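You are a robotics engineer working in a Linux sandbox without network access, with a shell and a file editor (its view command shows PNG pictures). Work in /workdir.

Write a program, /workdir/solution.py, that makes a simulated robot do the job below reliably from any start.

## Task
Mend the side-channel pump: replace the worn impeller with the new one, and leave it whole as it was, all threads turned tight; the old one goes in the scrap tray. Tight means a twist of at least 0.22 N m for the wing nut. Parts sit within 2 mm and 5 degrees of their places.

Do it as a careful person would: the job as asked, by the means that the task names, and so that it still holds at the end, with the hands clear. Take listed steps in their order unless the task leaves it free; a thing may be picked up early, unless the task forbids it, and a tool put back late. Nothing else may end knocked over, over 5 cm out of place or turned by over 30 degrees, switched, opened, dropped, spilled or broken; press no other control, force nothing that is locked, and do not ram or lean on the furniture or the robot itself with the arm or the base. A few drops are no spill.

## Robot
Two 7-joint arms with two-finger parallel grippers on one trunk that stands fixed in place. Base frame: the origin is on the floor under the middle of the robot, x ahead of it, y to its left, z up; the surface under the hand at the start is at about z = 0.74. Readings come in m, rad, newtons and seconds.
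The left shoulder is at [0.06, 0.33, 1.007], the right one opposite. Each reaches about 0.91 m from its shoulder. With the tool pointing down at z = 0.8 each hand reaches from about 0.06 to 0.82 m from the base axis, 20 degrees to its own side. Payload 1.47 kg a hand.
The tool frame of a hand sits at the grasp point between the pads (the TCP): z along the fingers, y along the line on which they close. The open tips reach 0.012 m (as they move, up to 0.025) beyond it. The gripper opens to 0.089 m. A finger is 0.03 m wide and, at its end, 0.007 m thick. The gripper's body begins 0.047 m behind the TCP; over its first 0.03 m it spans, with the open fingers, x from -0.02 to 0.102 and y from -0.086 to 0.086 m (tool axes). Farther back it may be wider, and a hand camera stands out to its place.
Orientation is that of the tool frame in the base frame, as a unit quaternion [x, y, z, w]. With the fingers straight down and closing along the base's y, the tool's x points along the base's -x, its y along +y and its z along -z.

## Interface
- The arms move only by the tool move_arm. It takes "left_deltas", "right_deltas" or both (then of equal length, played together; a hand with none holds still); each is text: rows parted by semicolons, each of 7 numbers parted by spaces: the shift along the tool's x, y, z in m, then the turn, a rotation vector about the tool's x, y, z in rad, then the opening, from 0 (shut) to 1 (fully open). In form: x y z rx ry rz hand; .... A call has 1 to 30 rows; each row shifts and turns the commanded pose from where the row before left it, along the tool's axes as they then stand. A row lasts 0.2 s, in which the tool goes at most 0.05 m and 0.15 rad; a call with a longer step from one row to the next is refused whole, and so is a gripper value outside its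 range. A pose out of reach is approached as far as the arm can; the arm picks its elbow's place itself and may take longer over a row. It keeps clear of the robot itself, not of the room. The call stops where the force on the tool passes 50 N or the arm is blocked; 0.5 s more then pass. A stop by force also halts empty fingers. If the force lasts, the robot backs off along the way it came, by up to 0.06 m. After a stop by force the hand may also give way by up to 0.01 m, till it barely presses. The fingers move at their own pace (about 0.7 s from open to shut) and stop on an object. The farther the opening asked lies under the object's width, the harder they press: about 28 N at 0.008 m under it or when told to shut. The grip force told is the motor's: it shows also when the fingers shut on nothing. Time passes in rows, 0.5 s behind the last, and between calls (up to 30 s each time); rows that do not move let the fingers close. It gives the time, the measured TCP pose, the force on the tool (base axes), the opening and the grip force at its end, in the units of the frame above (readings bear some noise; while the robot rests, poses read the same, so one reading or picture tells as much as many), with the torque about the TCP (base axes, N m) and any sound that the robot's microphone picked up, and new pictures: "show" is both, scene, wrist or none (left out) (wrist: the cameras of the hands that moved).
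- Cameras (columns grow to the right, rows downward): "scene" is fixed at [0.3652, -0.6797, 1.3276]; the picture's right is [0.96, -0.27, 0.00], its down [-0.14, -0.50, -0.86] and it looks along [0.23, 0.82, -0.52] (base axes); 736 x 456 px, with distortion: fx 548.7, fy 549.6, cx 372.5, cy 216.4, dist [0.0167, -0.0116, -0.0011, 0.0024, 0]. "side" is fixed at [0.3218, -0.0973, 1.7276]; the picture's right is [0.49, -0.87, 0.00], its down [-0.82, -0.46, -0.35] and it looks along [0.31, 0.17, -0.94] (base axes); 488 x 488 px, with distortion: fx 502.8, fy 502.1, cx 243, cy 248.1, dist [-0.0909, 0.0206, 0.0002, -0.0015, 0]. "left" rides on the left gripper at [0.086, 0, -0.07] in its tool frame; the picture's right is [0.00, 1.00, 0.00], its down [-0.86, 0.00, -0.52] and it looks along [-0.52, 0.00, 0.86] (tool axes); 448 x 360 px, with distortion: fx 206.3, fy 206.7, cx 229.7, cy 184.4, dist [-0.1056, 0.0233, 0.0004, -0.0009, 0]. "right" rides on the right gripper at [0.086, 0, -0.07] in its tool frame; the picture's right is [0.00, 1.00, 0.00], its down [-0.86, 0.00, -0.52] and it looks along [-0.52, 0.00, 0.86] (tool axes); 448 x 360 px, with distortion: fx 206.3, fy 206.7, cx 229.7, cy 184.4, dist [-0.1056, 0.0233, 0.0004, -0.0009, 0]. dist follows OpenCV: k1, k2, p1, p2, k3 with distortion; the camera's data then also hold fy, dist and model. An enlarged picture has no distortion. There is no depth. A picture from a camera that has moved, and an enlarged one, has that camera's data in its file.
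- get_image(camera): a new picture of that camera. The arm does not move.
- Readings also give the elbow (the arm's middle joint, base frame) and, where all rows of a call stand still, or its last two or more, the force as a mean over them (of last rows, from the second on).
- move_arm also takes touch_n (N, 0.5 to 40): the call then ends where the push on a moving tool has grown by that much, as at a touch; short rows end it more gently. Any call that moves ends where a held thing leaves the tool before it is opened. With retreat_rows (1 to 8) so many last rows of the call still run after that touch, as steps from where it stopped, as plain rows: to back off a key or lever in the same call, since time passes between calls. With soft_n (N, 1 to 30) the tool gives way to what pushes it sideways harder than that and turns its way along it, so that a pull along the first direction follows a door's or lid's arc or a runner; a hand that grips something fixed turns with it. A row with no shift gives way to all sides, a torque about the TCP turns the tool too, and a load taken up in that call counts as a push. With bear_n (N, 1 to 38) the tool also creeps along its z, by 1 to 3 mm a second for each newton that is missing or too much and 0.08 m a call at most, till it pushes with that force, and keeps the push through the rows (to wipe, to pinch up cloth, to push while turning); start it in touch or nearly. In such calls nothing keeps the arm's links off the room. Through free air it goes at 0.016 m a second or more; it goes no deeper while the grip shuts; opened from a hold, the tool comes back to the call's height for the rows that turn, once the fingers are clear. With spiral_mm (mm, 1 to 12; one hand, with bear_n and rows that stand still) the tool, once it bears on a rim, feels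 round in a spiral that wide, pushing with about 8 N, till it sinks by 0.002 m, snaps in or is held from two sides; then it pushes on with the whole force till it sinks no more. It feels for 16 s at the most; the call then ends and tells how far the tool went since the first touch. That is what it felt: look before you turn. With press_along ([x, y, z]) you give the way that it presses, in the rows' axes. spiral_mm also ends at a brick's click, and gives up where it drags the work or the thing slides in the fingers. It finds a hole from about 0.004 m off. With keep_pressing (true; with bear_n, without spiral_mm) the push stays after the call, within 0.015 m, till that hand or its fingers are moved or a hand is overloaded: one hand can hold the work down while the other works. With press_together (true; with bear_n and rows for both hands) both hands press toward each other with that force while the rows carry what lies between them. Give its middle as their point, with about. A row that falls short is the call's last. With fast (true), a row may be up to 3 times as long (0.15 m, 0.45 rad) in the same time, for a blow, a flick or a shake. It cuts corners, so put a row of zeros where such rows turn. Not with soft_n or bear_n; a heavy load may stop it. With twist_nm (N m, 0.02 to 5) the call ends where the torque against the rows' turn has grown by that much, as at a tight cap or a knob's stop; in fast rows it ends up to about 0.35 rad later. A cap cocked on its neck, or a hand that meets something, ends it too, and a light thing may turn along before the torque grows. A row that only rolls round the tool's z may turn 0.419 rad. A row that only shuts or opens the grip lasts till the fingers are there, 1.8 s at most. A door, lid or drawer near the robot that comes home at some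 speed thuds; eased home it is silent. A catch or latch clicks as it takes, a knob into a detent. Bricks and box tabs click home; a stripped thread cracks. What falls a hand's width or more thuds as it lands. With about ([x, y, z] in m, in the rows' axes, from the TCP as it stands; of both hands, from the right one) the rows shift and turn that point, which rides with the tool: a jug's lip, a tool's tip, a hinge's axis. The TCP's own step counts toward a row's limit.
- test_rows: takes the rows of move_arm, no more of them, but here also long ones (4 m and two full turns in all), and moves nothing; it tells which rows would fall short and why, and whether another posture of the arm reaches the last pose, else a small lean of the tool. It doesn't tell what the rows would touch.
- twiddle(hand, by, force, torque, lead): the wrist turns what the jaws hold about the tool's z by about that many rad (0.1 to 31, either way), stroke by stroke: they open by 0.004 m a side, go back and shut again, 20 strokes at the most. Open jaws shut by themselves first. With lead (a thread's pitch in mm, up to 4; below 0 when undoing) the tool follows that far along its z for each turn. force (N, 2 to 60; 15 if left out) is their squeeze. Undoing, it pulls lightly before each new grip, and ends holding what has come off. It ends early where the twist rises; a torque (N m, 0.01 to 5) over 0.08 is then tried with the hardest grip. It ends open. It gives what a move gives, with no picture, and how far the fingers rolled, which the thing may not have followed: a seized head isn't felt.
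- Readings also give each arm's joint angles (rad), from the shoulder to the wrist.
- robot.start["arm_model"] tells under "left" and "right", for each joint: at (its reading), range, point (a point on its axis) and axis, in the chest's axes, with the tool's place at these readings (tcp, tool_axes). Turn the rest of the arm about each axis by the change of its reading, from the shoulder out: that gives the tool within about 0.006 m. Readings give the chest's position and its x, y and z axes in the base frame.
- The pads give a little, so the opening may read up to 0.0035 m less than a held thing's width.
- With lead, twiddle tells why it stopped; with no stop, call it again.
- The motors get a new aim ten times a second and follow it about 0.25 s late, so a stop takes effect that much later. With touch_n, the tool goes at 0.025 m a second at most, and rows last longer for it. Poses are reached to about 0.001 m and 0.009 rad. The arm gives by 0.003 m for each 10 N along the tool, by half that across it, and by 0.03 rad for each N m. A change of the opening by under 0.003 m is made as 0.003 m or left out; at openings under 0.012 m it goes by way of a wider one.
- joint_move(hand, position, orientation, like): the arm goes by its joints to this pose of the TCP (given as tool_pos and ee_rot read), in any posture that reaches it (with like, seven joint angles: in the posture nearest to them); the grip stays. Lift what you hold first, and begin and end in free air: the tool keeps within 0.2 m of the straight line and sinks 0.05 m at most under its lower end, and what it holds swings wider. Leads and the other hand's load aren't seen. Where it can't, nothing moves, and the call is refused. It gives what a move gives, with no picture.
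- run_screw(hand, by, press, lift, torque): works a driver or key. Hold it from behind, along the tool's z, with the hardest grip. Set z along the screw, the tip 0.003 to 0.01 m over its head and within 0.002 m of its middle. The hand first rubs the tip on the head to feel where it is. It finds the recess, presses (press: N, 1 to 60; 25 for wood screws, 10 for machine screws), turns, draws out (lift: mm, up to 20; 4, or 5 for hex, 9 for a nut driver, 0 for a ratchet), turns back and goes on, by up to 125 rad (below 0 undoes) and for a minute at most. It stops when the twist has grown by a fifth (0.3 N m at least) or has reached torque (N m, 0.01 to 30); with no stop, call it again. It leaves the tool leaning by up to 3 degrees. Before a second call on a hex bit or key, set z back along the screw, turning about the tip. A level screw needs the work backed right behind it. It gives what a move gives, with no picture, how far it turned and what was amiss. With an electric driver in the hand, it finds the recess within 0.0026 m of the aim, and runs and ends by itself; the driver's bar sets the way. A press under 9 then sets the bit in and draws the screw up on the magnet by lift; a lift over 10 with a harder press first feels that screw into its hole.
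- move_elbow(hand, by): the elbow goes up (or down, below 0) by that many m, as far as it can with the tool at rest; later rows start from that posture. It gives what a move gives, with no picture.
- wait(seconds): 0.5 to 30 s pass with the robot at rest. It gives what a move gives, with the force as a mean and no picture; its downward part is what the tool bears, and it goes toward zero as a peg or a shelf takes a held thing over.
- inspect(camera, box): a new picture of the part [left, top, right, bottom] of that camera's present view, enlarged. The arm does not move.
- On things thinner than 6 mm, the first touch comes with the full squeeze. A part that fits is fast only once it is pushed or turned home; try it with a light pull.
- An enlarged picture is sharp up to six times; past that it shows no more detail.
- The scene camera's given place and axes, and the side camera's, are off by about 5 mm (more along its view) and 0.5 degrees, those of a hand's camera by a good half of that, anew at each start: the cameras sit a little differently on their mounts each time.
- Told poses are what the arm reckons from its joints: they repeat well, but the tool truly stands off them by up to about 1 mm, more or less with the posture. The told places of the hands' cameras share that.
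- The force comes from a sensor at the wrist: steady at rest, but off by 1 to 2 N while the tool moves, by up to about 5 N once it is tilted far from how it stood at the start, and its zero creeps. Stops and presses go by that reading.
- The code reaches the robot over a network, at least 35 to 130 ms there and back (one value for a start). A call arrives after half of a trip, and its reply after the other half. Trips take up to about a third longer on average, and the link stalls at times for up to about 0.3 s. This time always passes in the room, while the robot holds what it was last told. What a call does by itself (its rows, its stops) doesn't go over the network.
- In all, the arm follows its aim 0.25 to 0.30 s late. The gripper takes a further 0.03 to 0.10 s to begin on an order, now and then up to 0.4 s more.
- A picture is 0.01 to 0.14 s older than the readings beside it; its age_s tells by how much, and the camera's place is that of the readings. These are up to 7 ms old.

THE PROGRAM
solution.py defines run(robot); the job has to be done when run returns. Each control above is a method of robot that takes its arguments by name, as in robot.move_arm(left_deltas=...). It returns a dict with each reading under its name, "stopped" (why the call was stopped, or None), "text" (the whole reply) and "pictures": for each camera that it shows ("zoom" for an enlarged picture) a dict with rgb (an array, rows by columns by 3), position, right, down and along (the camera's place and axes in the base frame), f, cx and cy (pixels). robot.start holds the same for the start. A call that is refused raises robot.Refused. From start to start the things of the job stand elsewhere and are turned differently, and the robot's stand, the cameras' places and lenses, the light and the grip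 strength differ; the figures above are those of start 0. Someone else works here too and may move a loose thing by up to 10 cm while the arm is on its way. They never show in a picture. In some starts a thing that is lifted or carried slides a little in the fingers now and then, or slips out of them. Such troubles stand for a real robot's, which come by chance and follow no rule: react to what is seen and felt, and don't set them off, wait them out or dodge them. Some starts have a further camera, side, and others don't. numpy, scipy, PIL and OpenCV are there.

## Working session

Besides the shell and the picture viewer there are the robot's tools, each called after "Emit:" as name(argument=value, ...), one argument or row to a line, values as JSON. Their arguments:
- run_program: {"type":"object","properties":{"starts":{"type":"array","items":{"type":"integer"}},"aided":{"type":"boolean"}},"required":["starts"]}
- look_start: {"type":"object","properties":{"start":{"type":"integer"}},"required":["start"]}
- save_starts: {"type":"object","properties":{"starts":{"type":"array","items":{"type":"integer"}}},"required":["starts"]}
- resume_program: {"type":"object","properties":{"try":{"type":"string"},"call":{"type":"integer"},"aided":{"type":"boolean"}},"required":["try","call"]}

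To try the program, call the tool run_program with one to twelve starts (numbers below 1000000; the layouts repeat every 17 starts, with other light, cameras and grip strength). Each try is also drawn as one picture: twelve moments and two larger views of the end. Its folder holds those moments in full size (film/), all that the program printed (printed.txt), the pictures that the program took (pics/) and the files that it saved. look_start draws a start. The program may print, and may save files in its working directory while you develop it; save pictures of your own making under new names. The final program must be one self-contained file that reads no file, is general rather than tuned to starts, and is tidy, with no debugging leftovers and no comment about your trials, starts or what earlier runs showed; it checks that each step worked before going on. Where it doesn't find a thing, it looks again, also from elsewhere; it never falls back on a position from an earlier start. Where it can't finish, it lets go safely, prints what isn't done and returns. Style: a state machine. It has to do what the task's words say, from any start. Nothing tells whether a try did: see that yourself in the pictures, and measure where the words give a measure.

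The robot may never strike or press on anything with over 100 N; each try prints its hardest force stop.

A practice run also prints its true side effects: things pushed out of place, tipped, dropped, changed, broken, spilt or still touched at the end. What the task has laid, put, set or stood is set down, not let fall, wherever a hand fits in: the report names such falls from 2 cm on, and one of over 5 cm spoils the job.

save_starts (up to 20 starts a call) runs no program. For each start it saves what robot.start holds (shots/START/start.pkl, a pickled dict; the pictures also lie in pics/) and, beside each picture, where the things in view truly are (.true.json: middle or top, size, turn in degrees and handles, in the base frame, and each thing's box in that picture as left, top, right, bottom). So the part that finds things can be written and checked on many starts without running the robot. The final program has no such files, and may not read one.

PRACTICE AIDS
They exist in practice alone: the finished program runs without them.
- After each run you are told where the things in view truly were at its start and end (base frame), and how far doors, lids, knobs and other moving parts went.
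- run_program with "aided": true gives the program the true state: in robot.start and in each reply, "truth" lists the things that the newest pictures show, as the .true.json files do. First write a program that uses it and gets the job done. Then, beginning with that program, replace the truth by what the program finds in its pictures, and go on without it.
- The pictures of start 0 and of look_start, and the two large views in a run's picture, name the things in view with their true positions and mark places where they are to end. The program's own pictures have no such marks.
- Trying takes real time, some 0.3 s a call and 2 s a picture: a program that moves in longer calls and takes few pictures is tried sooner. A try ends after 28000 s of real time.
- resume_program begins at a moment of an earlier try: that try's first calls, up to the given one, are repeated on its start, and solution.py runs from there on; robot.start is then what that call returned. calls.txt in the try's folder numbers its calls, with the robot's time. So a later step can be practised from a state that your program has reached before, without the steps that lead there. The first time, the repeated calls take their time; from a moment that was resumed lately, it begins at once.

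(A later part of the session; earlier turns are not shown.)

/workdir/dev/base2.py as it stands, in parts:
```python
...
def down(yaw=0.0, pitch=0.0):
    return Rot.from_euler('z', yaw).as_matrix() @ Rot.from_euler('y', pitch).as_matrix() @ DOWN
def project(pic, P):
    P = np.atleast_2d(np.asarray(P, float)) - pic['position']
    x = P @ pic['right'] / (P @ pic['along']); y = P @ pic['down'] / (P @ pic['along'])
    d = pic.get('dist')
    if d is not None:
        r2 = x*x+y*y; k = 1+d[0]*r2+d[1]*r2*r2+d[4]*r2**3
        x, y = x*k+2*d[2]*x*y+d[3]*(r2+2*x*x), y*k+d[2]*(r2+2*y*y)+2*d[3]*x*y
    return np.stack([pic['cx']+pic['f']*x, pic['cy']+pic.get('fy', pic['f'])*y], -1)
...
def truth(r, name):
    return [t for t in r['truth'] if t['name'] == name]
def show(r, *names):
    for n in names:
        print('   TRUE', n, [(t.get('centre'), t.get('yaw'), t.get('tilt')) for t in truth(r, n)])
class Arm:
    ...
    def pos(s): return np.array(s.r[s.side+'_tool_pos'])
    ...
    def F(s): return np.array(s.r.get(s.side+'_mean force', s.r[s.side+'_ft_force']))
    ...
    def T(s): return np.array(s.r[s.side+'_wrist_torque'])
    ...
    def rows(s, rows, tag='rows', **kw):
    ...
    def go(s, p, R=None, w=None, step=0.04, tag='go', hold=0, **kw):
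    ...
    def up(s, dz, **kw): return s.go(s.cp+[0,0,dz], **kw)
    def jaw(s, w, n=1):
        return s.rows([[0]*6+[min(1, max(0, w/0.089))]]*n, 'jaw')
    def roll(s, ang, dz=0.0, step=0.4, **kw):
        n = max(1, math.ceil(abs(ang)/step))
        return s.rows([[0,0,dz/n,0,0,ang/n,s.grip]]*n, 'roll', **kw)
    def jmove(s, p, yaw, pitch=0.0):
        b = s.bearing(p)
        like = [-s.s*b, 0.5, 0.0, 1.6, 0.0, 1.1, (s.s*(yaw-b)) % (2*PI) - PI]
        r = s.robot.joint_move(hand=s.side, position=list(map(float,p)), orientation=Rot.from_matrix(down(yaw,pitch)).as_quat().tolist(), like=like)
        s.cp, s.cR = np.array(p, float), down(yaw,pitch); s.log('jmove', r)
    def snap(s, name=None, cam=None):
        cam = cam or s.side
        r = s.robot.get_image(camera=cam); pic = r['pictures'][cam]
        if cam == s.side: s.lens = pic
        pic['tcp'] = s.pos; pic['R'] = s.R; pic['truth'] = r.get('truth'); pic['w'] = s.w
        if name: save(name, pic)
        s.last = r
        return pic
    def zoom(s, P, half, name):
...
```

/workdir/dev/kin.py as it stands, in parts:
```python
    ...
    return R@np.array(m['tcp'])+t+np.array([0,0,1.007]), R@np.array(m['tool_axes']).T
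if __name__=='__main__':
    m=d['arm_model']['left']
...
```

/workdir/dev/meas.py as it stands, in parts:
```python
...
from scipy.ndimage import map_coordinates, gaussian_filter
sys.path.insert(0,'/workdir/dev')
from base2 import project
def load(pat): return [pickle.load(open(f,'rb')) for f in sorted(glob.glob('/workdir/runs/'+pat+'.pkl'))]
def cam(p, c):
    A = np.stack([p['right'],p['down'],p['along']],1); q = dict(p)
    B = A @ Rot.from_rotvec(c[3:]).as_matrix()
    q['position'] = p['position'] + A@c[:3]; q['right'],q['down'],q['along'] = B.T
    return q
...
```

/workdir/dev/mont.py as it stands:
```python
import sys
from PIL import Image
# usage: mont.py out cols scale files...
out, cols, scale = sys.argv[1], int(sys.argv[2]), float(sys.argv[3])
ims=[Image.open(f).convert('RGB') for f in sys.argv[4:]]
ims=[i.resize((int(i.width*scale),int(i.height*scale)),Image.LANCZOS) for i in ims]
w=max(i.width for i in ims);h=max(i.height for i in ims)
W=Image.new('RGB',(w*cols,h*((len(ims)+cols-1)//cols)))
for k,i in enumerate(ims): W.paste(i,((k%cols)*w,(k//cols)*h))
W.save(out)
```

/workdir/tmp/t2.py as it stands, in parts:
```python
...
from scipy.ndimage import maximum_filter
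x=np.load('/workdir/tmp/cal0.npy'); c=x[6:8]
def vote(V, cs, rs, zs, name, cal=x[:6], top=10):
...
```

View /workdir/tmp/m.png

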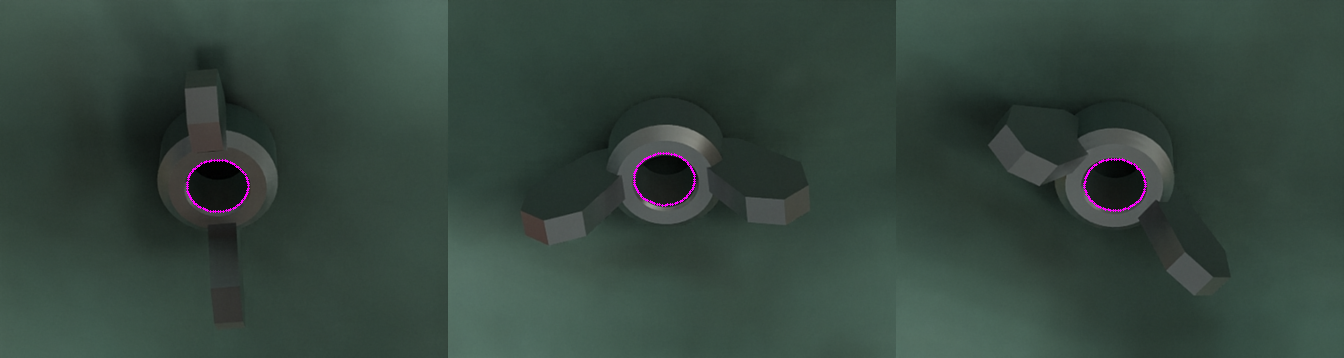

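```bash
cd /workdir; cat > tmp/t3.py <<'EOF'
import sys; sys.path.insert(0,'/workdir/dev')
from meas import *
x=np.load('/workdir/tmp/cal0.npy'); c=x[6:8]
def rect(p, o, eu, ev, us, vs, gain=1.0, grid=5):
    U,V=np.meshgrid(us,vs); P=np.array(o)+U[...,None]*np.array(eu)+V[...,None]*np.array(ev)
    uv=project(cam(p,x[:6]),P.reshape(-1,3)).reshape(*U.shape,2).astype(np.float32)
    im=cv2.remap(np.clip(p['rgb'][...,::-1]*gain,0,255).astype(np.uint8),uv[...,0],uv[...,1],cv2.INTER_CUBIC)
    for k in range(-200,200,grid):
        i=np.argmin(abs(us-k/1e3))
        if 0<i<len(us)-1: im[::4,i]=(0,255,255); cv2.putText(im,str(k),(i-8,10),0,0.33,(255,255,255))
        i=np.argmin(abs(vs-k/1e3))
        if 0<i<len(vs)-1: im[i,::4]=(0,255,255); cv2.putText(im,str(k),(0,i+4),0,0.33,(255,255,255))
    return im
if __name__=='__main__':
    p=load('007_start0/nut_820_30')[0]
    a=rect(p,[.46864-.002,.02989,.74],[0,1,0],[0,0,1],np.linspace(-.022,.022,660),np.linspace(.024,-.004,420),2.0,2)
    p=load('007_start0/plate_park')[0]
    yw=np.radians(10)
    b=rect(p,[.4988,.3312,.745],[np.cos(yw),np.sin(yw),0],[-np.sin(yw),np.cos(yw),0],np.linspace(-.045,.045,420),np.linspace(.045,-.045,420),1.0,5)
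    p=load('006_start0/plate_870_210')[0]
    d=rect(p,[*c,.789],[1,0,0],[0,1,0],np.linspace(-.045,.045,420),np.linspace(.045,-.045,420),1.0,5)
    p=load('006_start0/cover_880_30')[0]
    e=rect(p,[*c,.74],[0,1,0],[0,0,1],np.linspace(-.08,.08,800),np.linspace(.104,.02,420),1.0,5)
    p=load('007_start0/worn_870_30')[0]
    f=rect(p,[*c,.783],[1,0,0],[0,1,0],np.linspace(-.035,.035,420),np.linspace(.035,-.035,420),2.0,5)
    p=load('006_start0/pump_890_30')[0]
    g=rect(p,[*c,.748],[1,0,0],[0,1,0],np.linspace(-.08,0.0,280),np.linspace(.1,-.02,420),1.0,10)
    cv2.imwrite('/workdir/tmp/m.png',np.vstack([np.hstack([a,b,d]),np.hstack([e,f,g])]))
EOF
python3 tmp/t3.py
```

```text
(no output)
```

View /workdir/tmp/m.png

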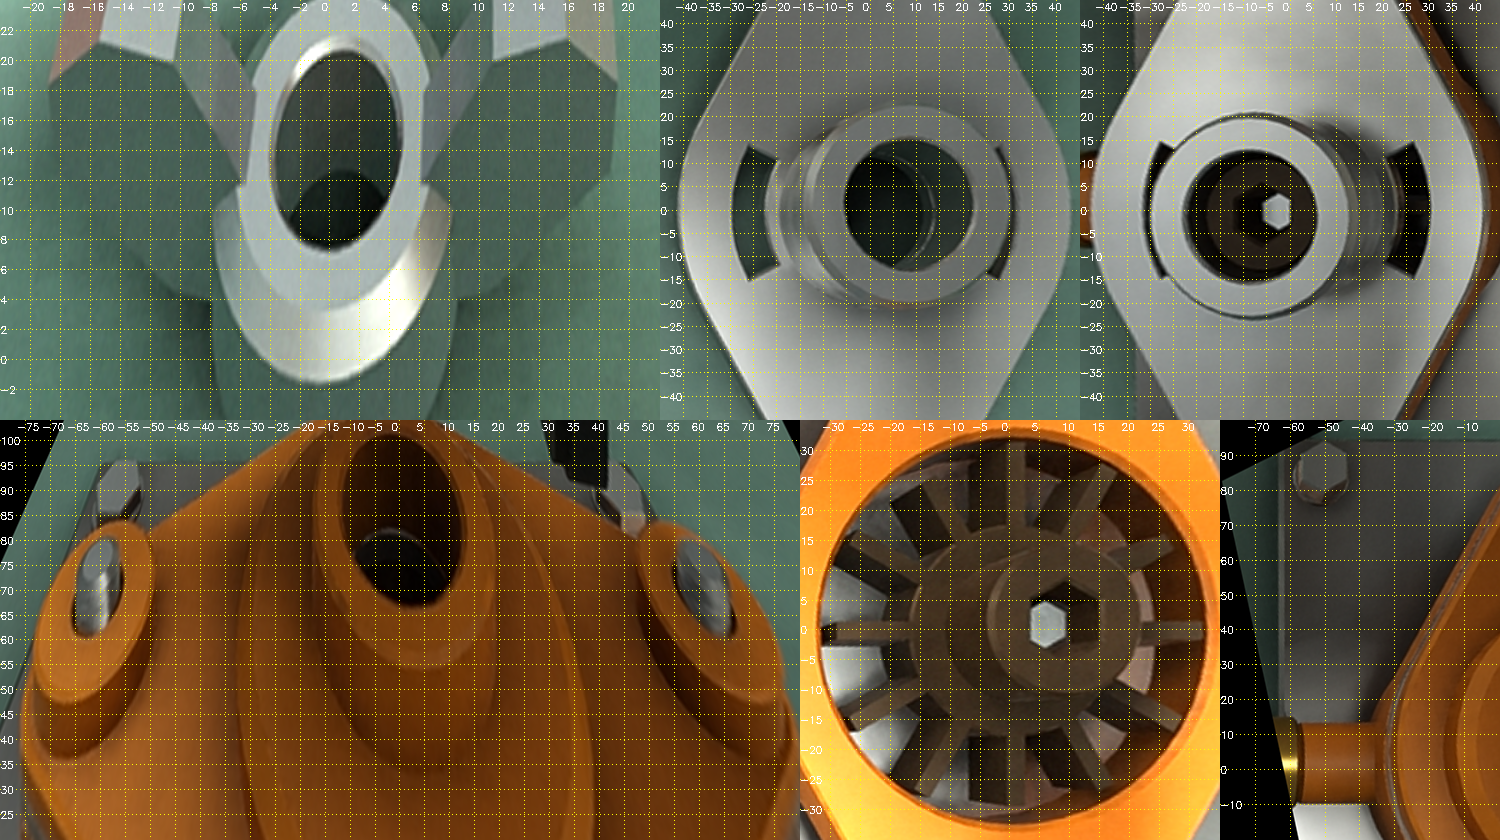

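```bash
cd /workdir
cat dev/base2.py > solution.py; cat >> solution.py <<'EOF'

def tr(L, name, tag=''):
    L.snap(); print(tag, 'tool', (L.pos*1e3).round(1), 'w', L.w, end=''); show(L.last, name)
def settle(L, p, R=None, n=3):
    p = np.array(p)
    L.go(p, R)
    for i in range(n):
        e = L.pos - p
        if np.linalg.norm(e[:2]) < 0.0003 and abs(e[2]) < 0.0006: break
        L.cp = L.cp + 0.7*e; L.go(p)
def unscrew(L, N, park):
    L.jmove([N[0],N[1],0.88], PI/2); L.jaw(0.05)
    L.go([N[0],N[1],0.8455], step=0.02)
    L.verbose = True; L.jaw(0)
    for i in range(4): L.roll(-0.1, -0.00002, step=0.05)
    L.roll(-PI+0.4, -0.0006); L.verbose = False
    for k in range(1,20):
        L.jaw(0.05); L.roll(PI); L.cp = L.cp + 0.7*(L.pos-L.cp)
        L.go([N[0],N[1],0.808+0.025+0.002+k*0.000625], down(PI/2))
        L.jaw(0); L.roll(-PI, -0.000625)
        if k >= 9:
            z = L.pos[2]; L.up(0.003, hold=2); print('pull', k+1, L.F, (L.pos[2]-z)*1e3, L.w)
            if L.F[2] > -1.5: break
            L.up(-0.003)
    L.verbose = True
    L.up(0.02); tr(L, 'wing nut'); L.verbose = False
    L.zoom(L.pos-[0,0,0.02], 0.025, 'heldnut%d'%(N[1]*1000))
    L.go([*park, 0.865]); L.go([*park, 0.775]); tr(L, 'wing nut'); L.go([*park, 0.76], step=0.002, touch_n=3); tr(L, 'wing nut'); L.jaw(0.05); L.up(0.1)
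def move(L, name, a, za, b, zb, w, hi=0.87):
    L.go([*a, 0.88], down(D(15)), w=w); settle(L, [*a, za+0.01]); L.go([*a, za], step=0.005); L.jaw(0); tr(L, name, 'grip')
    L.go([*a, hi], step=0.02); tr(L, name, 'lift'); L.go([*b, hi]); tr(L, name, 'moved')
    if zb > 0.8:
        settle(L, [*b, zb+0.035]); L.zoom([*b, zb-0.02], 0.07, 'in_'+name)
    else: L.go([*b, zb+0.008])
    L.verbose = True; L.go([*b, zb-0.004], step=0.002, touch_n=6); L.verbose = False; tr(L, name, 'down'); L.jaw(w); L.go([*b, 0.88])
def run(robot):
    L = Arm(robot, 'left')
    P = np.array([0.6192, 0.151])
    L.jmove([0.55, 0.15, 0.95], D(15))
    unscrew(L, P+[0,-0.062], (0.47, 0.03))
    unscrew(L, P+[0,0.062], (0.38, 0.03))
    L.jmove([0.55, 0.15, 0.9], D(15))
    move(L, 'pump cover', P, 0.835, (0.46,0.17), 0.786, 0.06)
    move(L, 'port plate', P, 0.815, (0.5,0.35), 0.771, 0.066)
    move(L, 'worn impeller', P, 0.8105, (0.38,0.3), 0.7805, 0.05)
    move(L, 'worn impeller', (0.38,0.3), 0.7805, P, 0.8105, 0.05)
    move(L, 'port plate', (0.5,0.35), 0.771, P, 0.815, 0.066)
    move(L, 'pump cover', (0.46,0.17), 0.786, P, 0.835, 0.06)
    L.jmove([0.47,0.03,0.82], -PI/2); L.jaw(0.05); settle(L, [0.47,0.03,0.767]); L.jaw(0); L.go([0.47,0.03,0.865]); N = P+[0,-0.062]
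    L.go([*N, 0.865]); settle(L, [*N, 0.848]); tr(L, 'wing nut'); L.zoom(L.pos-[0,0,0.02], 0.025, 'overstud')
EOF
```

```text
(no output)
```

Emit:
run_program(
  starts=[10],
  aided=true,
)

```text
start 10: the program ran to its end; ended at 363 s after 284 calls; force stops 0; side effects: ch nut2 is still touched; picture: runs/008_start10/film.png
truly, at the start (base frame, m): new impeller middle [0.603, -0.005, 0.754], turned -163.0 degrees; port plate middle [0.62, 0.15, 0.793], turned -90.0 degrees; pump cover middle [0.62, 0.15, 0.808], turned -90.0 degrees; wing nut middle [0.62, 0.212, 0.818], turned -90.0 degrees; wing nut middle [0.62, 0.088, 0.818], turned -90.0 degrees; worn impeller middle [0.62, 0.15, 0.784], turned -90.0 degrees; scrap tray top [0.64, -0.2, 0.744], turned 90.0 degrees; scrap tray middle [0.64, -0.2, 0.757], turned -90.0 degrees
truly, at the end (base frame, m): new impeller middle [0.603, -0.005, 0.754], turned -163.0 degrees; port plate middle [0.621, 0.151, 0.793], turned -90.0 degrees; pump cover middle [0.62, 0.151, 0.808], turned -90.0 degrees; wing nut middle [0.38, 0.032, 0.75], turned -92.0 degrees; wing nut middle [0.619, 0.089, 0.831], turned -92.0 degrees; worn impeller middle [0.62, 0.15, 0.784], turned -90.0 degrees; scrap tray top [0.64, -0.2, 0.744], turned 90.0 degrees; leaflet middle [0.872, 0.083, 0.873], turned -95.0 degrees; scrap tray middle [0.64, -0.2, 0.757], turned -90.0 degrees
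 0.843], -90.0, 0)]
moved tool [378.8 299.5 870.6] w 0.0231   TRUE worn impeller [([0.38, 0.299, 0.844], -90.0, 0)]
[go] t=280.8 p=[379.6 299.8 780.6] e=[-0.4 -0.2  4.1] yaw=15.1 tilt=-0.1,0.1 F=[-0.1  0.1 -1.9] T=[-0.01 -0.02  0.01] w=23.1 g=27.4 j7=-2.822 ["stopped in row 6 (left hand): the force on the tool changed by as much as was asked; the commanded pose now lies on the row's line, as far along as the tool got"]
down tool [379.6 299.8 780.6] w 0.0231   TRUE worn impeller [([0.381, 0.3, 0.754], -90.0, 0)]
grip tool [380.5 300.  780.2] w 0.0231   TRUE worn impeller [([0.381, 0.3, 0.754], -90.0, 0)]
lift tool [379.8 299.7 870.3] w 0.0231   TRUE worn impeller [([0.38, 0.3, 0.844], -90.0, 0)]
moved tool [619.5 151.5 870.1] w 0.0231   TRUE worn impeller [([0.62, 0.151, 0.844], -90.0, 0)]
[go] t=301.8 p=[619.4 150.5 810.2] e=[ 0.2 -0.5  3.7] yaw=15.1 tilt=0.2,0.0 F=[-0.1 -1.4  2.9] T=[0.07 0.03 0.02] w=23.1 g=28.2 j7=-2.414 
down tool [619.4 150.5 810.2] w 0.0231   TRUE worn impeller [([0.62, 0.15, 0.784], -90.0, 0)]
grip tool [499.9 349.9 771.2] w 0.042   TRUE port plate [([0.502, 0.35, 0.749], -90.0, 0)]
lift tool [499.7 349.9 869.6] w 0.042   TRUE port plate [([0.501, 0.35, 0.847], -90.0, 0)]
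moved tool [619.5 151.3 870.2] w 0.042   TRUE port plate [([0.621, 0.152, 0.848], -90.0, 0)]
[go] t=320.8 p=[618.8 150.7 817.7] e=[-0.4 -0.3  6.7] yaw=15.2 tilt=0.3,-0.2 F=[-1.1 -1.5 -2. ] T=[-0.04 -0.04  0.07] w=42.0 g=27.3 j7=-2.407 ["stopped in row 20 (left hand): the force on the tool changed by as much as was asked; the commanded pose now lies on the row's line, as far along as the tool got"]
down tool [618.8 150.7 817.7] w 0.042   TRUE port plate [([0.621, 0.151, 0.793], -90.0, 0)]
grip tool [459.6 170.  786.7] w 0.036   TRUE pump cover [([0.461, 0.17, 0.759], -90.0, 0)]
lift tool [459.9 169.3 870.4] w 0.036   TRUE pump cover [([0.461, 0.169, 0.843], -90.0, 0)]
moved tool [618.9 149.8 870.1] w 0.036   TRUE pump cover [([0.62, 0.15, 0.842], -90.0, 0)]
[go] t=343.0 p=[619.3 150.5 836. ] e=[ 0.1 -0.5  5. ] yaw=14.6 tilt=-0.2,0.3 F=[ 0.1 -0.4 -1.8] T=[ 0.04 -0.03  0.01] w=36.0 g=27.8 j7=-2.41 ["stopped in row 20 (left hand): the force on the tool changed by as much as was asked; the commanded pose now lies on the row's line, as far along as the tool got"]
down tool [619.3 150.5 836. ] w 0.036   TRUE pump cover [([0.62, 0.151, 0.808], -90.0, 0)]
 tool [619.1  88.7 847.9] w 0.0168   TRUE wing nut [([0.38, 0.032, 0.75], -92.0, 0), ([0.619, 0.089, 0.831], -92.0, 0)]
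```

```bash
cd /workdir/runs/008_start10; head -n -22 printed.txt | cut -c1-175 | grep -v "^\[j"; tail -1 calls.txt
```

```text
[go] t=6.7 p=[619.5  89.1 845.7] e=[0.3 0.1 0.2] yaw=90.2 tilt=0.0,-0.0 F=[ 0.2 -0.2  0.3] T=[0.03 0.02 0.01] w=50.1 g=0.0 j7=-1.147 
[roll] t=9.3 p=[620.3  89.  845.1] e=[ 1.1  0.  -0.4] yaw=95.6 tilt=0.4,-0.1 F=[ 4.7 -1.8  0.1] T=[ 0.03 -0.12 -0.07] w=4.0 g=25.7 j7=-1.058 
[roll] t=10.3 p=[620.3  89.  845.1] e=[ 1.1  0.  -0.4] yaw=101.4 tilt=0.2,-0.1 F=[ 4.6 -2.1  0.2] T=[ 0.06 -0.07 -0.03] w=4.0 g=25.6 j7=-0.962 
[roll] t=11.2 p=[620.2  89.  845.1] e=[ 1.   0.  -0.5] yaw=106.9 tilt=0.4,-0.0 F=[ 4.2 -1.6  0. ] T=[ 0.04 -0.05 -0.03] w=4.0 g=25.6 j7=-0.873 
[roll] t=12.2 p=[620.2  89.  845.1] e=[ 1.   0.  -0.5] yaw=112.6 tilt=0.3,-0.1 F=[ 4.  -1.6  0.2] T=[ 0.09 -0.06 -0.02] w=4.0 g=25.3 j7=-0.78 
[roll] t=14.2 p=[620.3  87.9 845.8] e=[ 1.1 -1.1 -0.4] yaw=-90.4 tilt=0.3,-0.0 F=[ 4.6 -2.9  0.1] T=[-0.01 -0.1  -0.03] w=4.0 g=25.9 j7=1.751 
pull 10 [ 4.32 -2.82 -4.27] 0.0 0.0168
pull 11 [ 5.07 -3.87 -2.82] 0.0 0.0168
pull 12 [-0.26 -0.12 -0.2 ] 1.8999999999999018 0.0168
[go] t=107.5 p=[619.   90.  865.6] e=[-0.2  1.   0.1] yaw=-90.0 tilt=-0.1,0.2 F=[-0.6 -0.2 -0.4] T=[ 0.03 -0.09 -0.01] w=16.8 g=27.8 j7=1.789 
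 tool [619.   90.  865.6] w 0.0168   TRUE wing nut [([0.62, 0.212, 0.818], -90.0, 0), ([0.619, 0.09, 0.848], -92.0, 0)]
 tool [471.   30.5 775.2] w 0.0168   TRUE wing nut [([0.62, 0.212, 0.818], -90.0, 0), ([0.47, 0.031, 0.758], -92.0, 0)]
 tool [470.6  30.6 767.2] w 0.0168   TRUE wing nut [([0.62, 0.212, 0.818], -90.0, 0), ([0.47, 0.031, 0.75], -92.0, 0)]
[roll] t=123.4 p=[620.2 213.1 845.3] e=[ 1.   0.1 -0.2] yaw=95.5 tilt=0.2,0.1 F=[2.3 0.3 0.3] T=[ 0.01 -0.06 -0.05] w=4.0 g=25.7 j7=-1.262 
[roll] t=124.4 p=[620.1 213.1 845.3] e=[ 0.9  0.1 -0.2] yaw=101.4 tilt=0.3,0.2 F=[2.5 0.2 0.2] T=[ 0.03 -0.08 -0.04] w=4.0 g=25.9 j7=-1.166 
[roll] t=125.4 p=[620.1 213.1 845.3] e=[ 0.9  0.1 -0.3] yaw=106.9 tilt=0.2,0.0 F=[2.5 0.5 0.2] T=[ 0.   -0.11 -0.03] w=4.0 g=25.7 j7=-1.075 
[roll] t=126.4 p=[620.  213.1 845.3] e=[ 0.8  0.1 -0.3] yaw=113.0 tilt=0.2,0.1 F=[2.8 0.4 0.1] T=[ 0.02 -0.08 -0.01] w=4.0 g=26.7 j7=-0.974 
[roll] t=128.3 p=[620.2 211.8 845.8] e=[ 1.  -1.2 -0.4] yaw=-90.2 tilt=0.3,-0.0 F=[ 4.4 -2.   0. ] T=[ 0.01 -0.1  -0.01] w=4.0 g=25.9 j7=1.59 
pull 10 [ 7.81 -2.07 -4.9 ] 0.0 0.0168
pull 11 [ 5.9  -3.06 -4.86] 0.0 0.0168
pull 12 [-0.25 -0.07 -0.04] 2.6000000000000467 0.0168
[go] t=220.6 p=[619.  213.4 865.1] e=[-0.2  0.4 -0.4] yaw=-90.2 tilt=-0.2,0.1 F=[-0.2 -0.1  0. ] T=[ 0.01 -0.03  0.01] w=16.8 g=27.4 j7=1.639 
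 tool [619.  213.4 865.1] w 0.0168   TRUE wing nut [([0.619, 0.214, 0.848], -92.0, 0), ([0.47, 0.031, 0.75], -92.0, 0)]
 tool [380.3  30.7 774.1] w 0.0168   TRUE wing nut [([0.38, 0.032, 0.757], -92.0, 0), ([0.47, 0.031, 0.75], -92.0, 0)]
 tool [380.2  30.2 767. ] w 0.0168   TRUE wing nut [([0.38, 0.032, 0.75], -92.0, 0), ([0.47, 0.031, 0.75], -92.0, 0)]
grip tool [619.4 151.  834.7] w 0.036   TRUE pump cover [([0.62, 0.151, 0.808], -90.0, 0)]
lift tool [618.7 151.2 869.4] w 0.036   TRUE pump cover [([0.619, 0.151, 0.843], -90.0, 0)]
moved tool [459.8 170.2 869.4] w 0.036   TRUE pump cover [([0.46, 0.17, 0.843], -90.0, 0)]
[go] t=248.7 p=[460.  169.9 785.8] e=[-0.  -0.1  3.8] yaw=15.1 tilt=-0.1,-0.1 F=[ 0.1 -0.1 -2.2] T=[0.   0.01 0.01] w=36.0 g=27.3 j7=-2.403 ["stopped in row 7 (left hand): the
down tool [460.  169.9 785.8] w 0.036   TRUE pump cover [([0.461, 0.17, 0.759], -90.0, 0)]
grip tool [618.9 150.6 815.5] w 0.042   TRUE port plate [([0.62, 0.151, 0.793], -90.0, 0)]
lift tool [618.7 151.2 869.8] w 0.042   TRUE port plate [([0.62, 0.151, 0.847], -90.0, 0)]
moved tool [499.3 350.5 870.6] w 0.042   TRUE port plate [([0.501, 0.351, 0.848], -90.0, 0)]
[go] t=264.4 p=[500.8 350.1 771.5] e=[0.8 0.1 4.5] yaw=14.9 tilt=0.1,0.0 F=[ 0.2  0.  -2.5] T=[-0.02 -0.06  0.01] w=42.0 g=27.2 j7=-2.84 ["stopped in row 7 (left hand): the fo
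284 362.9 s inspect
```

```bash
cd /workdir; cat dev/base2.py > solution.py; cat >> solution.py <<'EOF'

def tr(L, name, tag=''):
    L.snap(); print(tag, 'tool', (L.pos*1e3).round(1), 'F', L.F, 'Tz', L.T[2], 'w', L.w, [(t['centre'][2], t['yaw'], t['tilt']) for t in truth(L.last, name) if t['centre'][0]>0.6])
def run(robot):
    L = Arm(robot, 'left'); L.grip = 0; N = np.array([0.620, 0.0885])
    L.go([*N, 0.846], down(-PI/2))
    L.go([*N, 0.836], step=0.001, touch_n=3); tr(L, 'wing nut', 'touch'); L.verbose=False
    L.up(-0.001, hold=2); tr(L, 'wing nut', 'press')
    L.roll(PI, 0.000625); tr(L, 'wing nut', 'turn 1')
    L.up(0.004, hold=2); tr(L, 'wing nut', 'pull'); L.up(-0.004)
    z0 = L.pos[2]
    for k in range(1, 16):
        L.jaw(0.05); L.roll(-PI); L.cp = L.cp + 0.7*(L.pos-L.cp)
        wing = k >= 9
        L.go([*N, max(0.835, z0-k*0.000625) + (0.0103 if wing else 0)], down(-PI/2))
        L.jaw(0)
        if k < 10:
            L.roll(PI, 0.000625, twist_nm=0.15); tr(L, 'wing nut', f'turn {k+1}')
            if L.r['stopped']: print(L.r['stopped']); break
        else:
            done = False
            for j in range(6):
                L.roll(PI/6, 0.0001, step=0.05, twist_nm=0.12); print(k+1, j, 'yaw %.1f'%math.degrees(L.yaw), L.T, L.w, L.r['stopped'])
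                if L.r['stopped']: done = True; break
            if done: break
    tr(L, 'wing nut', 'seated'); L.verbose = True
    for j in range(14):
        L.rows([[0,0,0,0,0,0.03,0],[0]*7,[0]*7]); 
        if abs(L.T[2]) > 0.6: break
    tr(L, 'wing nut', 'tight'); L.jaw(0.05);  tr(L, 'wing nut', 'open')
EOF
```

```text
(no output)
```

Emit:
resume_program(
  try="runs/008_start10",
  call=284,
  aided=true,
)

```text
start 10: the program ran to its end; ended at 489 s after 97 calls; force stops 0; side effects: none; picture: runs/009_start10/film.png
truly, at the start (base frame, m): new impeller middle [0.603, -0.005, 0.754], turned -163.0 degrees; port plate middle [0.62, 0.15, 0.793], turned -90.0 degrees; pump cover middle [0.62, 0.15, 0.808], turned -90.0 degrees; wing nut middle [0.62, 0.212, 0.818], turned -90.0 degrees; wing nut middle [0.62, 0.088, 0.818], turned -90.0 degrees; worn impeller middle [0.62, 0.15, 0.784], turned -90.0 degrees; scrap tray top [0.64, -0.2, 0.744], turned 90.0 degrees; scrap tray middle [0.64, -0.2, 0.757], turned -90.0 degrees
truly, at the end (base frame, m): new impeller middle [0.603, -0.005, 0.754], turned -163.0 degrees; port plate middle [0.621, 0.151, 0.793], turned -90.0 degrees; pump cover middle [0.62, 0.151, 0.808], turned -90.0 degrees; wing nut middle [0.38, 0.032, 0.75], turned -92.0 degrees; wing nut middle [0.62, 0.088, 0.818], turned 50.0 degrees; worn impeller middle [0.62, 0.15, 0.784], turned -90.0 degrees; scrap tray top [0.64, -0.2, 0.744], turned 90.0 degrees; leaflet middle [0.872, 0.083, 0.873], turned -95.0 degrees; scrap tray middle [0.64, -0.2, 0.757], turned -90.0 degrees
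 the amount asked; the commanded pose is now the measured one
seated tool [620.4  88.4 845.3] F [0.  0.  0.3] Tz -0.06 w 0.004 [(0.818, 72.0, 0)]
[rows] t=471.9 p=[620.4  88.4 845.3] e=[0. 0. 0.] yaw=-109.0 tilt=0.2,-0.3 F=[-0.15  0.05  0.33] T=[-0.08 -0.02  0.11] w=4.0 g=26.0 j7=1.51 
[rows] t=473.0 p=[620.4  88.4 845.3] e=[0. 0. 0.] yaw=-110.7 tilt=0.2,-0.3 F=[-0.33 -0.13  0.33] T=[ 0.05 -0.09  0.09] w=4.0 g=25.9 j7=1.482 
[rows] t=474.2 p=[620.4  88.4 845.3] e=[0. 0. 0.] yaw=-112.3 tilt=0.2,-0.3 F=[-0.36 -0.23  0.4 ] T=[ 0.03 -0.05  0.11] w=4.0 g=26.0 j7=1.456 
[rows] t=475.4 p=[620.4  88.4 845.3] e=[0. 0. 0.] yaw=-113.9 tilt=0.2,-0.4 F=[-0.37 -0.2   0.43] T=[-0.03 -0.03  0.13] w=4.0 g=26.2 j7=1.431 
[rows] t=476.6 p=[620.4  88.4 845.3] e=[0. 0. 0.] yaw=-115.7 tilt=0.2,-0.3 F=[-0.28 -0.01  0.36] T=[-0.03 -0.04  0.14] w=4.0 g=25.6 j7=1.401 
[rows] t=477.8 p=[620.4  88.4 845.3] e=[0. 0. 0.] yaw=-117.5 tilt=0.2,-0.3 F=[-0.13  0.18  0.41] T=[-0.19  0.08  0.19] w=4.0 g=26.2 j7=1.374 
[rows] t=479.0 p=[620.4  88.4 845.3] e=[0. 0. 0.] yaw=-119.2 tilt=0.2,-0.3 F=[-0.21  0.    0.44] T=[-0.11  0.02  0.27] w=4.0 g=25.4 j7=1.346 
[rows] t=480.2 p=[620.4  88.5 845.2] e=[ 0.   0.1 -0.1] yaw=-120.9 tilt=0.1,-0.4 F=[-0.39 -0.24  0.36] T=[ 0.18 -0.18  0.15] w=4.0 g=26.1 j7=1.318 
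[rows] t=481.3 p=[620.4  88.5 845.2] e=[ 0.   0.1 -0.1] yaw=-122.3 tilt=0.1,-0.4 F=[-0.47 -0.42  0.41] T=[-0.28  0.11  0.25] w=4.0 g=25.4 j7=1.295 
[rows] t=482.5 p=[620.4  88.5 845.2] e=[ 0.   0.1 -0.1] yaw=-123.9 tilt=-0.0,-0.4 F=[-0.38 -0.61  0.56] T=[-0.01 -0.02  0.17] w=4.0 g=25.7 j7=1.269 
[rows] t=483.7 p=[620.4  88.5 845.2] e=[ 0.   0.1 -0.1] yaw=-125.7 tilt=0.1,-0.4 F=[-0.4  -0.27  0.51] T=[-0.1   0.06  0.23] w=4.0 g=26.4 j7=1.241 
[rows] t=484.9 p=[620.4  88.5 845.2] e=[ 0.   0.1 -0.1] yaw=-127.4 tilt=0.1,-0.5 F=[-0.11  0.05  0.53] T=[-0.16  0.13  0.28] w=4.0 g=25.7 j7=1.213 
[rows] t=486.1 p=[620.4  88.5 845.2] e=[ 0.   0.1 -0.1] yaw=-129.1 tilt=0.0,-0.4 F=[-0.08 -0.02  0.5 ] T=[-0.2   0.15  0.33] w=4.4 g=25.9 j7=1.187 
[rows] t=487.3 p=[620.4  88.5 845.2] e=[ 0.   0.1 -0.1] yaw=-130.7 tilt=0.0,-0.4 F=[-0.38 -0.23  0.51] T=[ 0.1  -0.1   0.26] w=4.4 g=26.0 j7=1.161 
tight tool [620.4  88.5 845.2] F [-0.38 -0.23  0.51] Tz 0.26 w 0.0044 [(0.818, 50.0, 0)]
[jaw] t=488.5 p=[620.3  88.3 845.2] e=[-0.1 -0.1 -0.1] yaw=-131.5 tilt=0.1,-0.3 F=[-0.2  -0.06  0.3 ] T=[-0.02 -0.03  0.01] w=49.7 g=0.0 j7=1.147 
open tool [620.3  88.3 845.2] F [-0.2  -0.06  0.3 ] Tz 0.01 w 0.0497 [(0.818, 50.0, 0)]
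```

```bash
cd /workdir/runs/009_start10; head -n -14 printed.txt | cut -c1-200
```

```text
[go] t=363.6 p=[620.1  88.9 846.5] e=[0.1 0.4 0.5] yaw=-90.2 tilt=0.1,0.1 F=[-0.4 -0.2  0. ] T=[ 0.03 -0.07  0.  ] w=16.8 g=27.9 j7=1.796 
[go] t=365.6 p=[620.4  88.4 842.1] e=[ 0.4 -0.1  6.1] yaw=-90.2 tilt=0.1,0.1 F=[ 0.  -0.6  0.6] T=[ 0.02 -0.07  0.01] w=16.8 g=28.0 j7=1.794 ["stopped in row 7 (left hand): the force on the tool chang
touch tool [620.4  88.4 842.1] F [ 0.  -0.6  0.6] Tz 0.01 w 0.0168 [(0.825, -92.0, 0)]
press tool [620.4  88.4 842.1] F [ 1.21 -2.05  1.79] Tz 0.03 w 0.0168 [(0.825, -92.0, 0)]
turn 1 tool [620.6  88.7 841.5] F [ 1.5 -2.5  2.2] Tz 0.04 w 0.0168 [(0.824, 88.0, 0)]
pull tool [620.6  88.7 841.6] F [ 5.13 -4.06 -3.99] Tz 0.04 w 0.0168 [(0.824, 88.0, 0)]
turn 2 tool [620.5  88.1 840.1] F [ 2.4 -1.8  0.2] Tz 0.04 w 0.0168 [(0.824, -92.0, 0)]
turn 3 tool [620.6  88.7 839.5] F [2.5 1.  0.3] Tz 0.04 w 0.0168 [(0.823, 88.0, 0)]
turn 4 tool [620.6  88.  839. ] F [ 0.8 -1.5  1.4] Tz 0.0 w 0.0168 [(0.822, -92.0, 0)]
turn 5 tool [620.5  88.7 837.9] F [2.9 0.2 0.5] Tz 0.04 w 0.0168 [(0.822, 88.0, 0)]
turn 6 tool [620.4  88.7 837.3] F [ 2.6 -2.   0.2] Tz 0.05 w 0.0168 [(0.821, -92.0, 0)]
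turn 7 tool [620.7  88.4 837. ] F [2.5 0.7 0.4] Tz 0.04 w 0.0168 [(0.821, 88.0, 0)]
turn 8 tool [620.4  88.4 835.8] F [2.9 1.  0.3] Tz 0.06 w 0.0168 [(0.82, -92.0, 0)]
turn 9 tool [620.5  88.9 836. ] F [2.  0.3 0.3] Tz -0.01 w 0.0168 [(0.819, 88.0, 0)]
turn 10 tool [620.5  88.2 845.2] F [ 2.4 -1.8  0.5] Tz 0.05 w 0.004 [(0.819, -90.0, 0)]
11 0 yaw -119.3 [ 0.   -0.05  0.04] 0.004 None
11 1 yaw -149.7 [ 0.01 -0.03  0.05] 0.004 None
11 2 yaw -179.5 [ 0.   -0.02  0.03] 0.004 None
11 3 yaw 150.1 [0.07 0.01 0.04] 0.004 None
11 4 yaw 120.3 [ 0.08 -0.08  0.04] 0.004 None
11 5 yaw 90.2 [ 0.09 -0.14  0.05] 0.004 None
12 0 yaw -107.8 [-0.04 -0.07 -0.06] 0.004 stopped in row 7 (left hand): the torque grew by the amount asked; the commanded pose is now the measured one
seated tool [620.4  88.4 845.3] F [0.  0.  0.3] Tz -0.06 w 0.004 [(0.818, 72.0, 0)]
[rows] t=471.9 p=[620.4  88.4 845.3] e=[0. 0. 0.] yaw=-109.0 tilt=0.2,-0.3 F=[-0.15  0.05  0.33] T=[-0.08 -0.02  0.11] w=4.0 g=26.0 j7=1.51 
[rows] t=473.0 p=[620.4  88.4 845.3] e=[0. 0. 0.] yaw=-110.7 tilt=0.2,-0.3 F=[-0.33 -0.13  0.33] T=[ 0.05 -0.09  0.09] w=4.0 g=25.9 j7=1.482 
[rows] t=474.2 p=[620.4  88.4 845.3] e=[0. 0. 0.] yaw=-112.3 tilt=0.2,-0.3 F=[-0.36 -0.23  0.4 ] T=[ 0.03 -0.05  0.11] w=4.0 g=26.0 j7=1.456 
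```

```bash
cd /workdir; tail -6 runs/009_start10/calls.txt; cat dev/base2.py > solution.py; cat >> solution.py <<'EOF'

def rd(L, tag, n=6):
    Ts=[]
    for i in range(n):
        L.r = L.robot.wait(seconds=0.5); Ts.append(L.T[2])
    L.snap(); print(tag, 'yaw %.1f'%math.degrees(L.yaw), 'Tz %.3f sd %.3f'%(np.mean(Ts), np.std(Ts)), 'w', L.w, [(t['yaw']) for t in truth(L.last, 'wing nut') if t['centre'][0]>0.6], [l for l in L.r['text'].split('\n') if 'sound' in l])
def run(robot):
    L = Arm(robot, 'left'); L.verbose = False
    rd(L, 'open'); L.jaw(0); rd(L, 'shut')
    for j in range(8):
        L.roll(-0.04); rd(L, 'undo', 4)
    for j in range(26):
        r = L.roll(0.06); s = [l for l in r['text'].split('\n') if 'sound' in l or 'stop' in l]
        if s: print(s)
        rd(L, 'do', 4)
EOF
```

```text
376 484.9 s move_arm
377 486.1 s move_arm
378 487.3 s move_arm
379 487.3 s get_image
380 488.5 s move_arm
381 488.5 s get_image
```

Emit:
resume_program(
  try="runs/009_start10",
  call=381,
  aided=true,
)

```text
start 10: the program ran to its end; ended at 672 s after 219 calls; force stops 0; side effects: ch nut2 is still touched; picture: runs/010_start10/film.png
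truly, at the start (base frame, m): new impeller middle [0.603, -0.005, 0.754], turned -163.0 degrees; port plate middle [0.62, 0.15, 0.793], turned -90.0 degrees; pump cover middle [0.62, 0.15, 0.808], turned -90.0 degrees; wing nut middle [0.62, 0.212, 0.818], turned -90.0 degrees; wing nut middle [0.62, 0.088, 0.818], turned -90.0 degrees; worn impeller middle [0.62, 0.15, 0.784], turned -90.0 degrees; scrap tray top [0.64, -0.2, 0.744], turned 90.0 degrees; scrap tray middle [0.64, -0.2, 0.757], turned -90.0 degrees
truly, at the end (base frame, m): new impeller middle [0.603, -0.005, 0.754], turned -163.0 degrees; port plate middle [0.621, 0.151, 0.793], turned -90.0 degrees; pump cover middle [0.62, 0.151, 0.808], turned -90.0 degrees; wing nut middle [0.38, 0.032, 0.75], turned -92.0 degrees; wing nut middle [0.62, 0.088, 0.818], turned 4.0 degrees; scrap tray top [0.64, -0.2, 0.744], turned 90.0 degrees; leaflet middle [0.872, 0.083, 0.873], turned -95.0 degrees; scrap tray middle [0.64, -0.2, 0.757], turned -90.0 degrees
open yaw -131.5 Tz 0.017 sd 0.005 w 0.0497 [50.0] []
shut yaw -131.3 Tz 0.148 sd 0.049 w 0.004 [49.0] []
undo yaw -129.3 Tz -0.118 sd 0.025 w 0.004 [51.0] []
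undo yaw -127.2 Tz -0.145 sd 0.072 w 0.004 [53.0] []
undo yaw -124.7 Tz -0.050 sd 0.042 w 0.004 [55.0] []
undo yaw -122.3 Tz -0.060 sd 0.055 w 0.004 [58.0] []
undo yaw -120.3 Tz -0.003 sd 0.032 w 0.004 [60.0] []
undo yaw -117.8 Tz -0.030 sd 0.027 w 0.004 [62.0] []
undo yaw -115.7 Tz -0.010 sd 0.012 w 0.004 [64.0] []
undo yaw -113.1 Tz -0.043 sd 0.011 w 0.004 [67.0] []
do yaw -116.2 Tz 0.060 sd 0.024 w 0.004 [64.0] []
do yaw -119.9 Tz 0.123 sd 0.076 w 0.004 [60.0] []
do yaw -123.2 Tz 0.193 sd 0.044 w 0.004 [57.0] []
do yaw -126.6 Tz 0.170 sd 0.044 w 0.004 [54.0] []
do yaw -129.9 Tz 0.230 sd 0.067 w 0.004 [50.0] []
do yaw -133.3 Tz 0.242 sd 0.076 w 0.004 [47.0] []
do yaw -136.8 Tz 0.333 sd 0.128 w 0.004 [44.0] []
do yaw -140.0 Tz 0.365 sd 0.070 w 0.004 [40.0] []
do yaw -143.4 Tz 0.473 sd 0.095 w 0.0044 [37.0] []
do yaw -146.6 Tz 0.635 sd 0.069 w 0.0044 [34.0] []
do yaw -149.7 Tz 0.712 sd 0.035 w 0.0048 [32.0] []
do yaw -153.1 Tz 0.758 sd 0.019 w 0.0052 [30.0] []
do yaw -156.6 Tz 0.798 sd 0.011 w 0.006 [27.0] []
do yaw -159.7 Tz 0.843 sd 0.031 w 0.0064 [25.0] []
do yaw -163.2 Tz 0.858 sd 0.024 w 0.0072 [23.0] []
do yaw -166.7 Tz 0.848 sd 0.025 w 0.0081 [21.0] []
do yaw -170.1 Tz 0.877 sd 0.023 w 0.0088 [19.0] []
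do yaw -173.5 Tz 0.850 sd 0.016 w 0.0096 [17.0] []
do yaw -177.1 Tz 0.867 sd 0.020 w 0.0108 [15.0] []
do yaw 179.8 Tz 0.895 sd 0.033 w 0.0116 [14.0] []
do yaw 176.3 Tz 0.915 sd 0.011 w 0.0123 [12.0] []
do yaw 172.8 Tz 0.900 sd 0.034 w 0.0137 [10.0] []
do yaw 169.3 Tz 0.900 sd 0.012 w 0.0144 [9.0] []
do yaw 166.0 Tz 0.920 sd 0.021 w 0.0156 [7.0] []
do yaw 162.5 Tz 0.982 sd 0.018 w 0.0168 [5.0] []
do yaw 159.2 Tz 0.995 sd 0.045 w 0.0175 [4.0] []
```

```bash
cd /workdir
cd runs/008_start10; python3 ../../dev/mont.py ../../tmp/m.png 3 0.9 heldnut89.png heldnut213.png overstud.png in_worn*.png in_port*.png in_pump*.png
```

```text
(no output)
```

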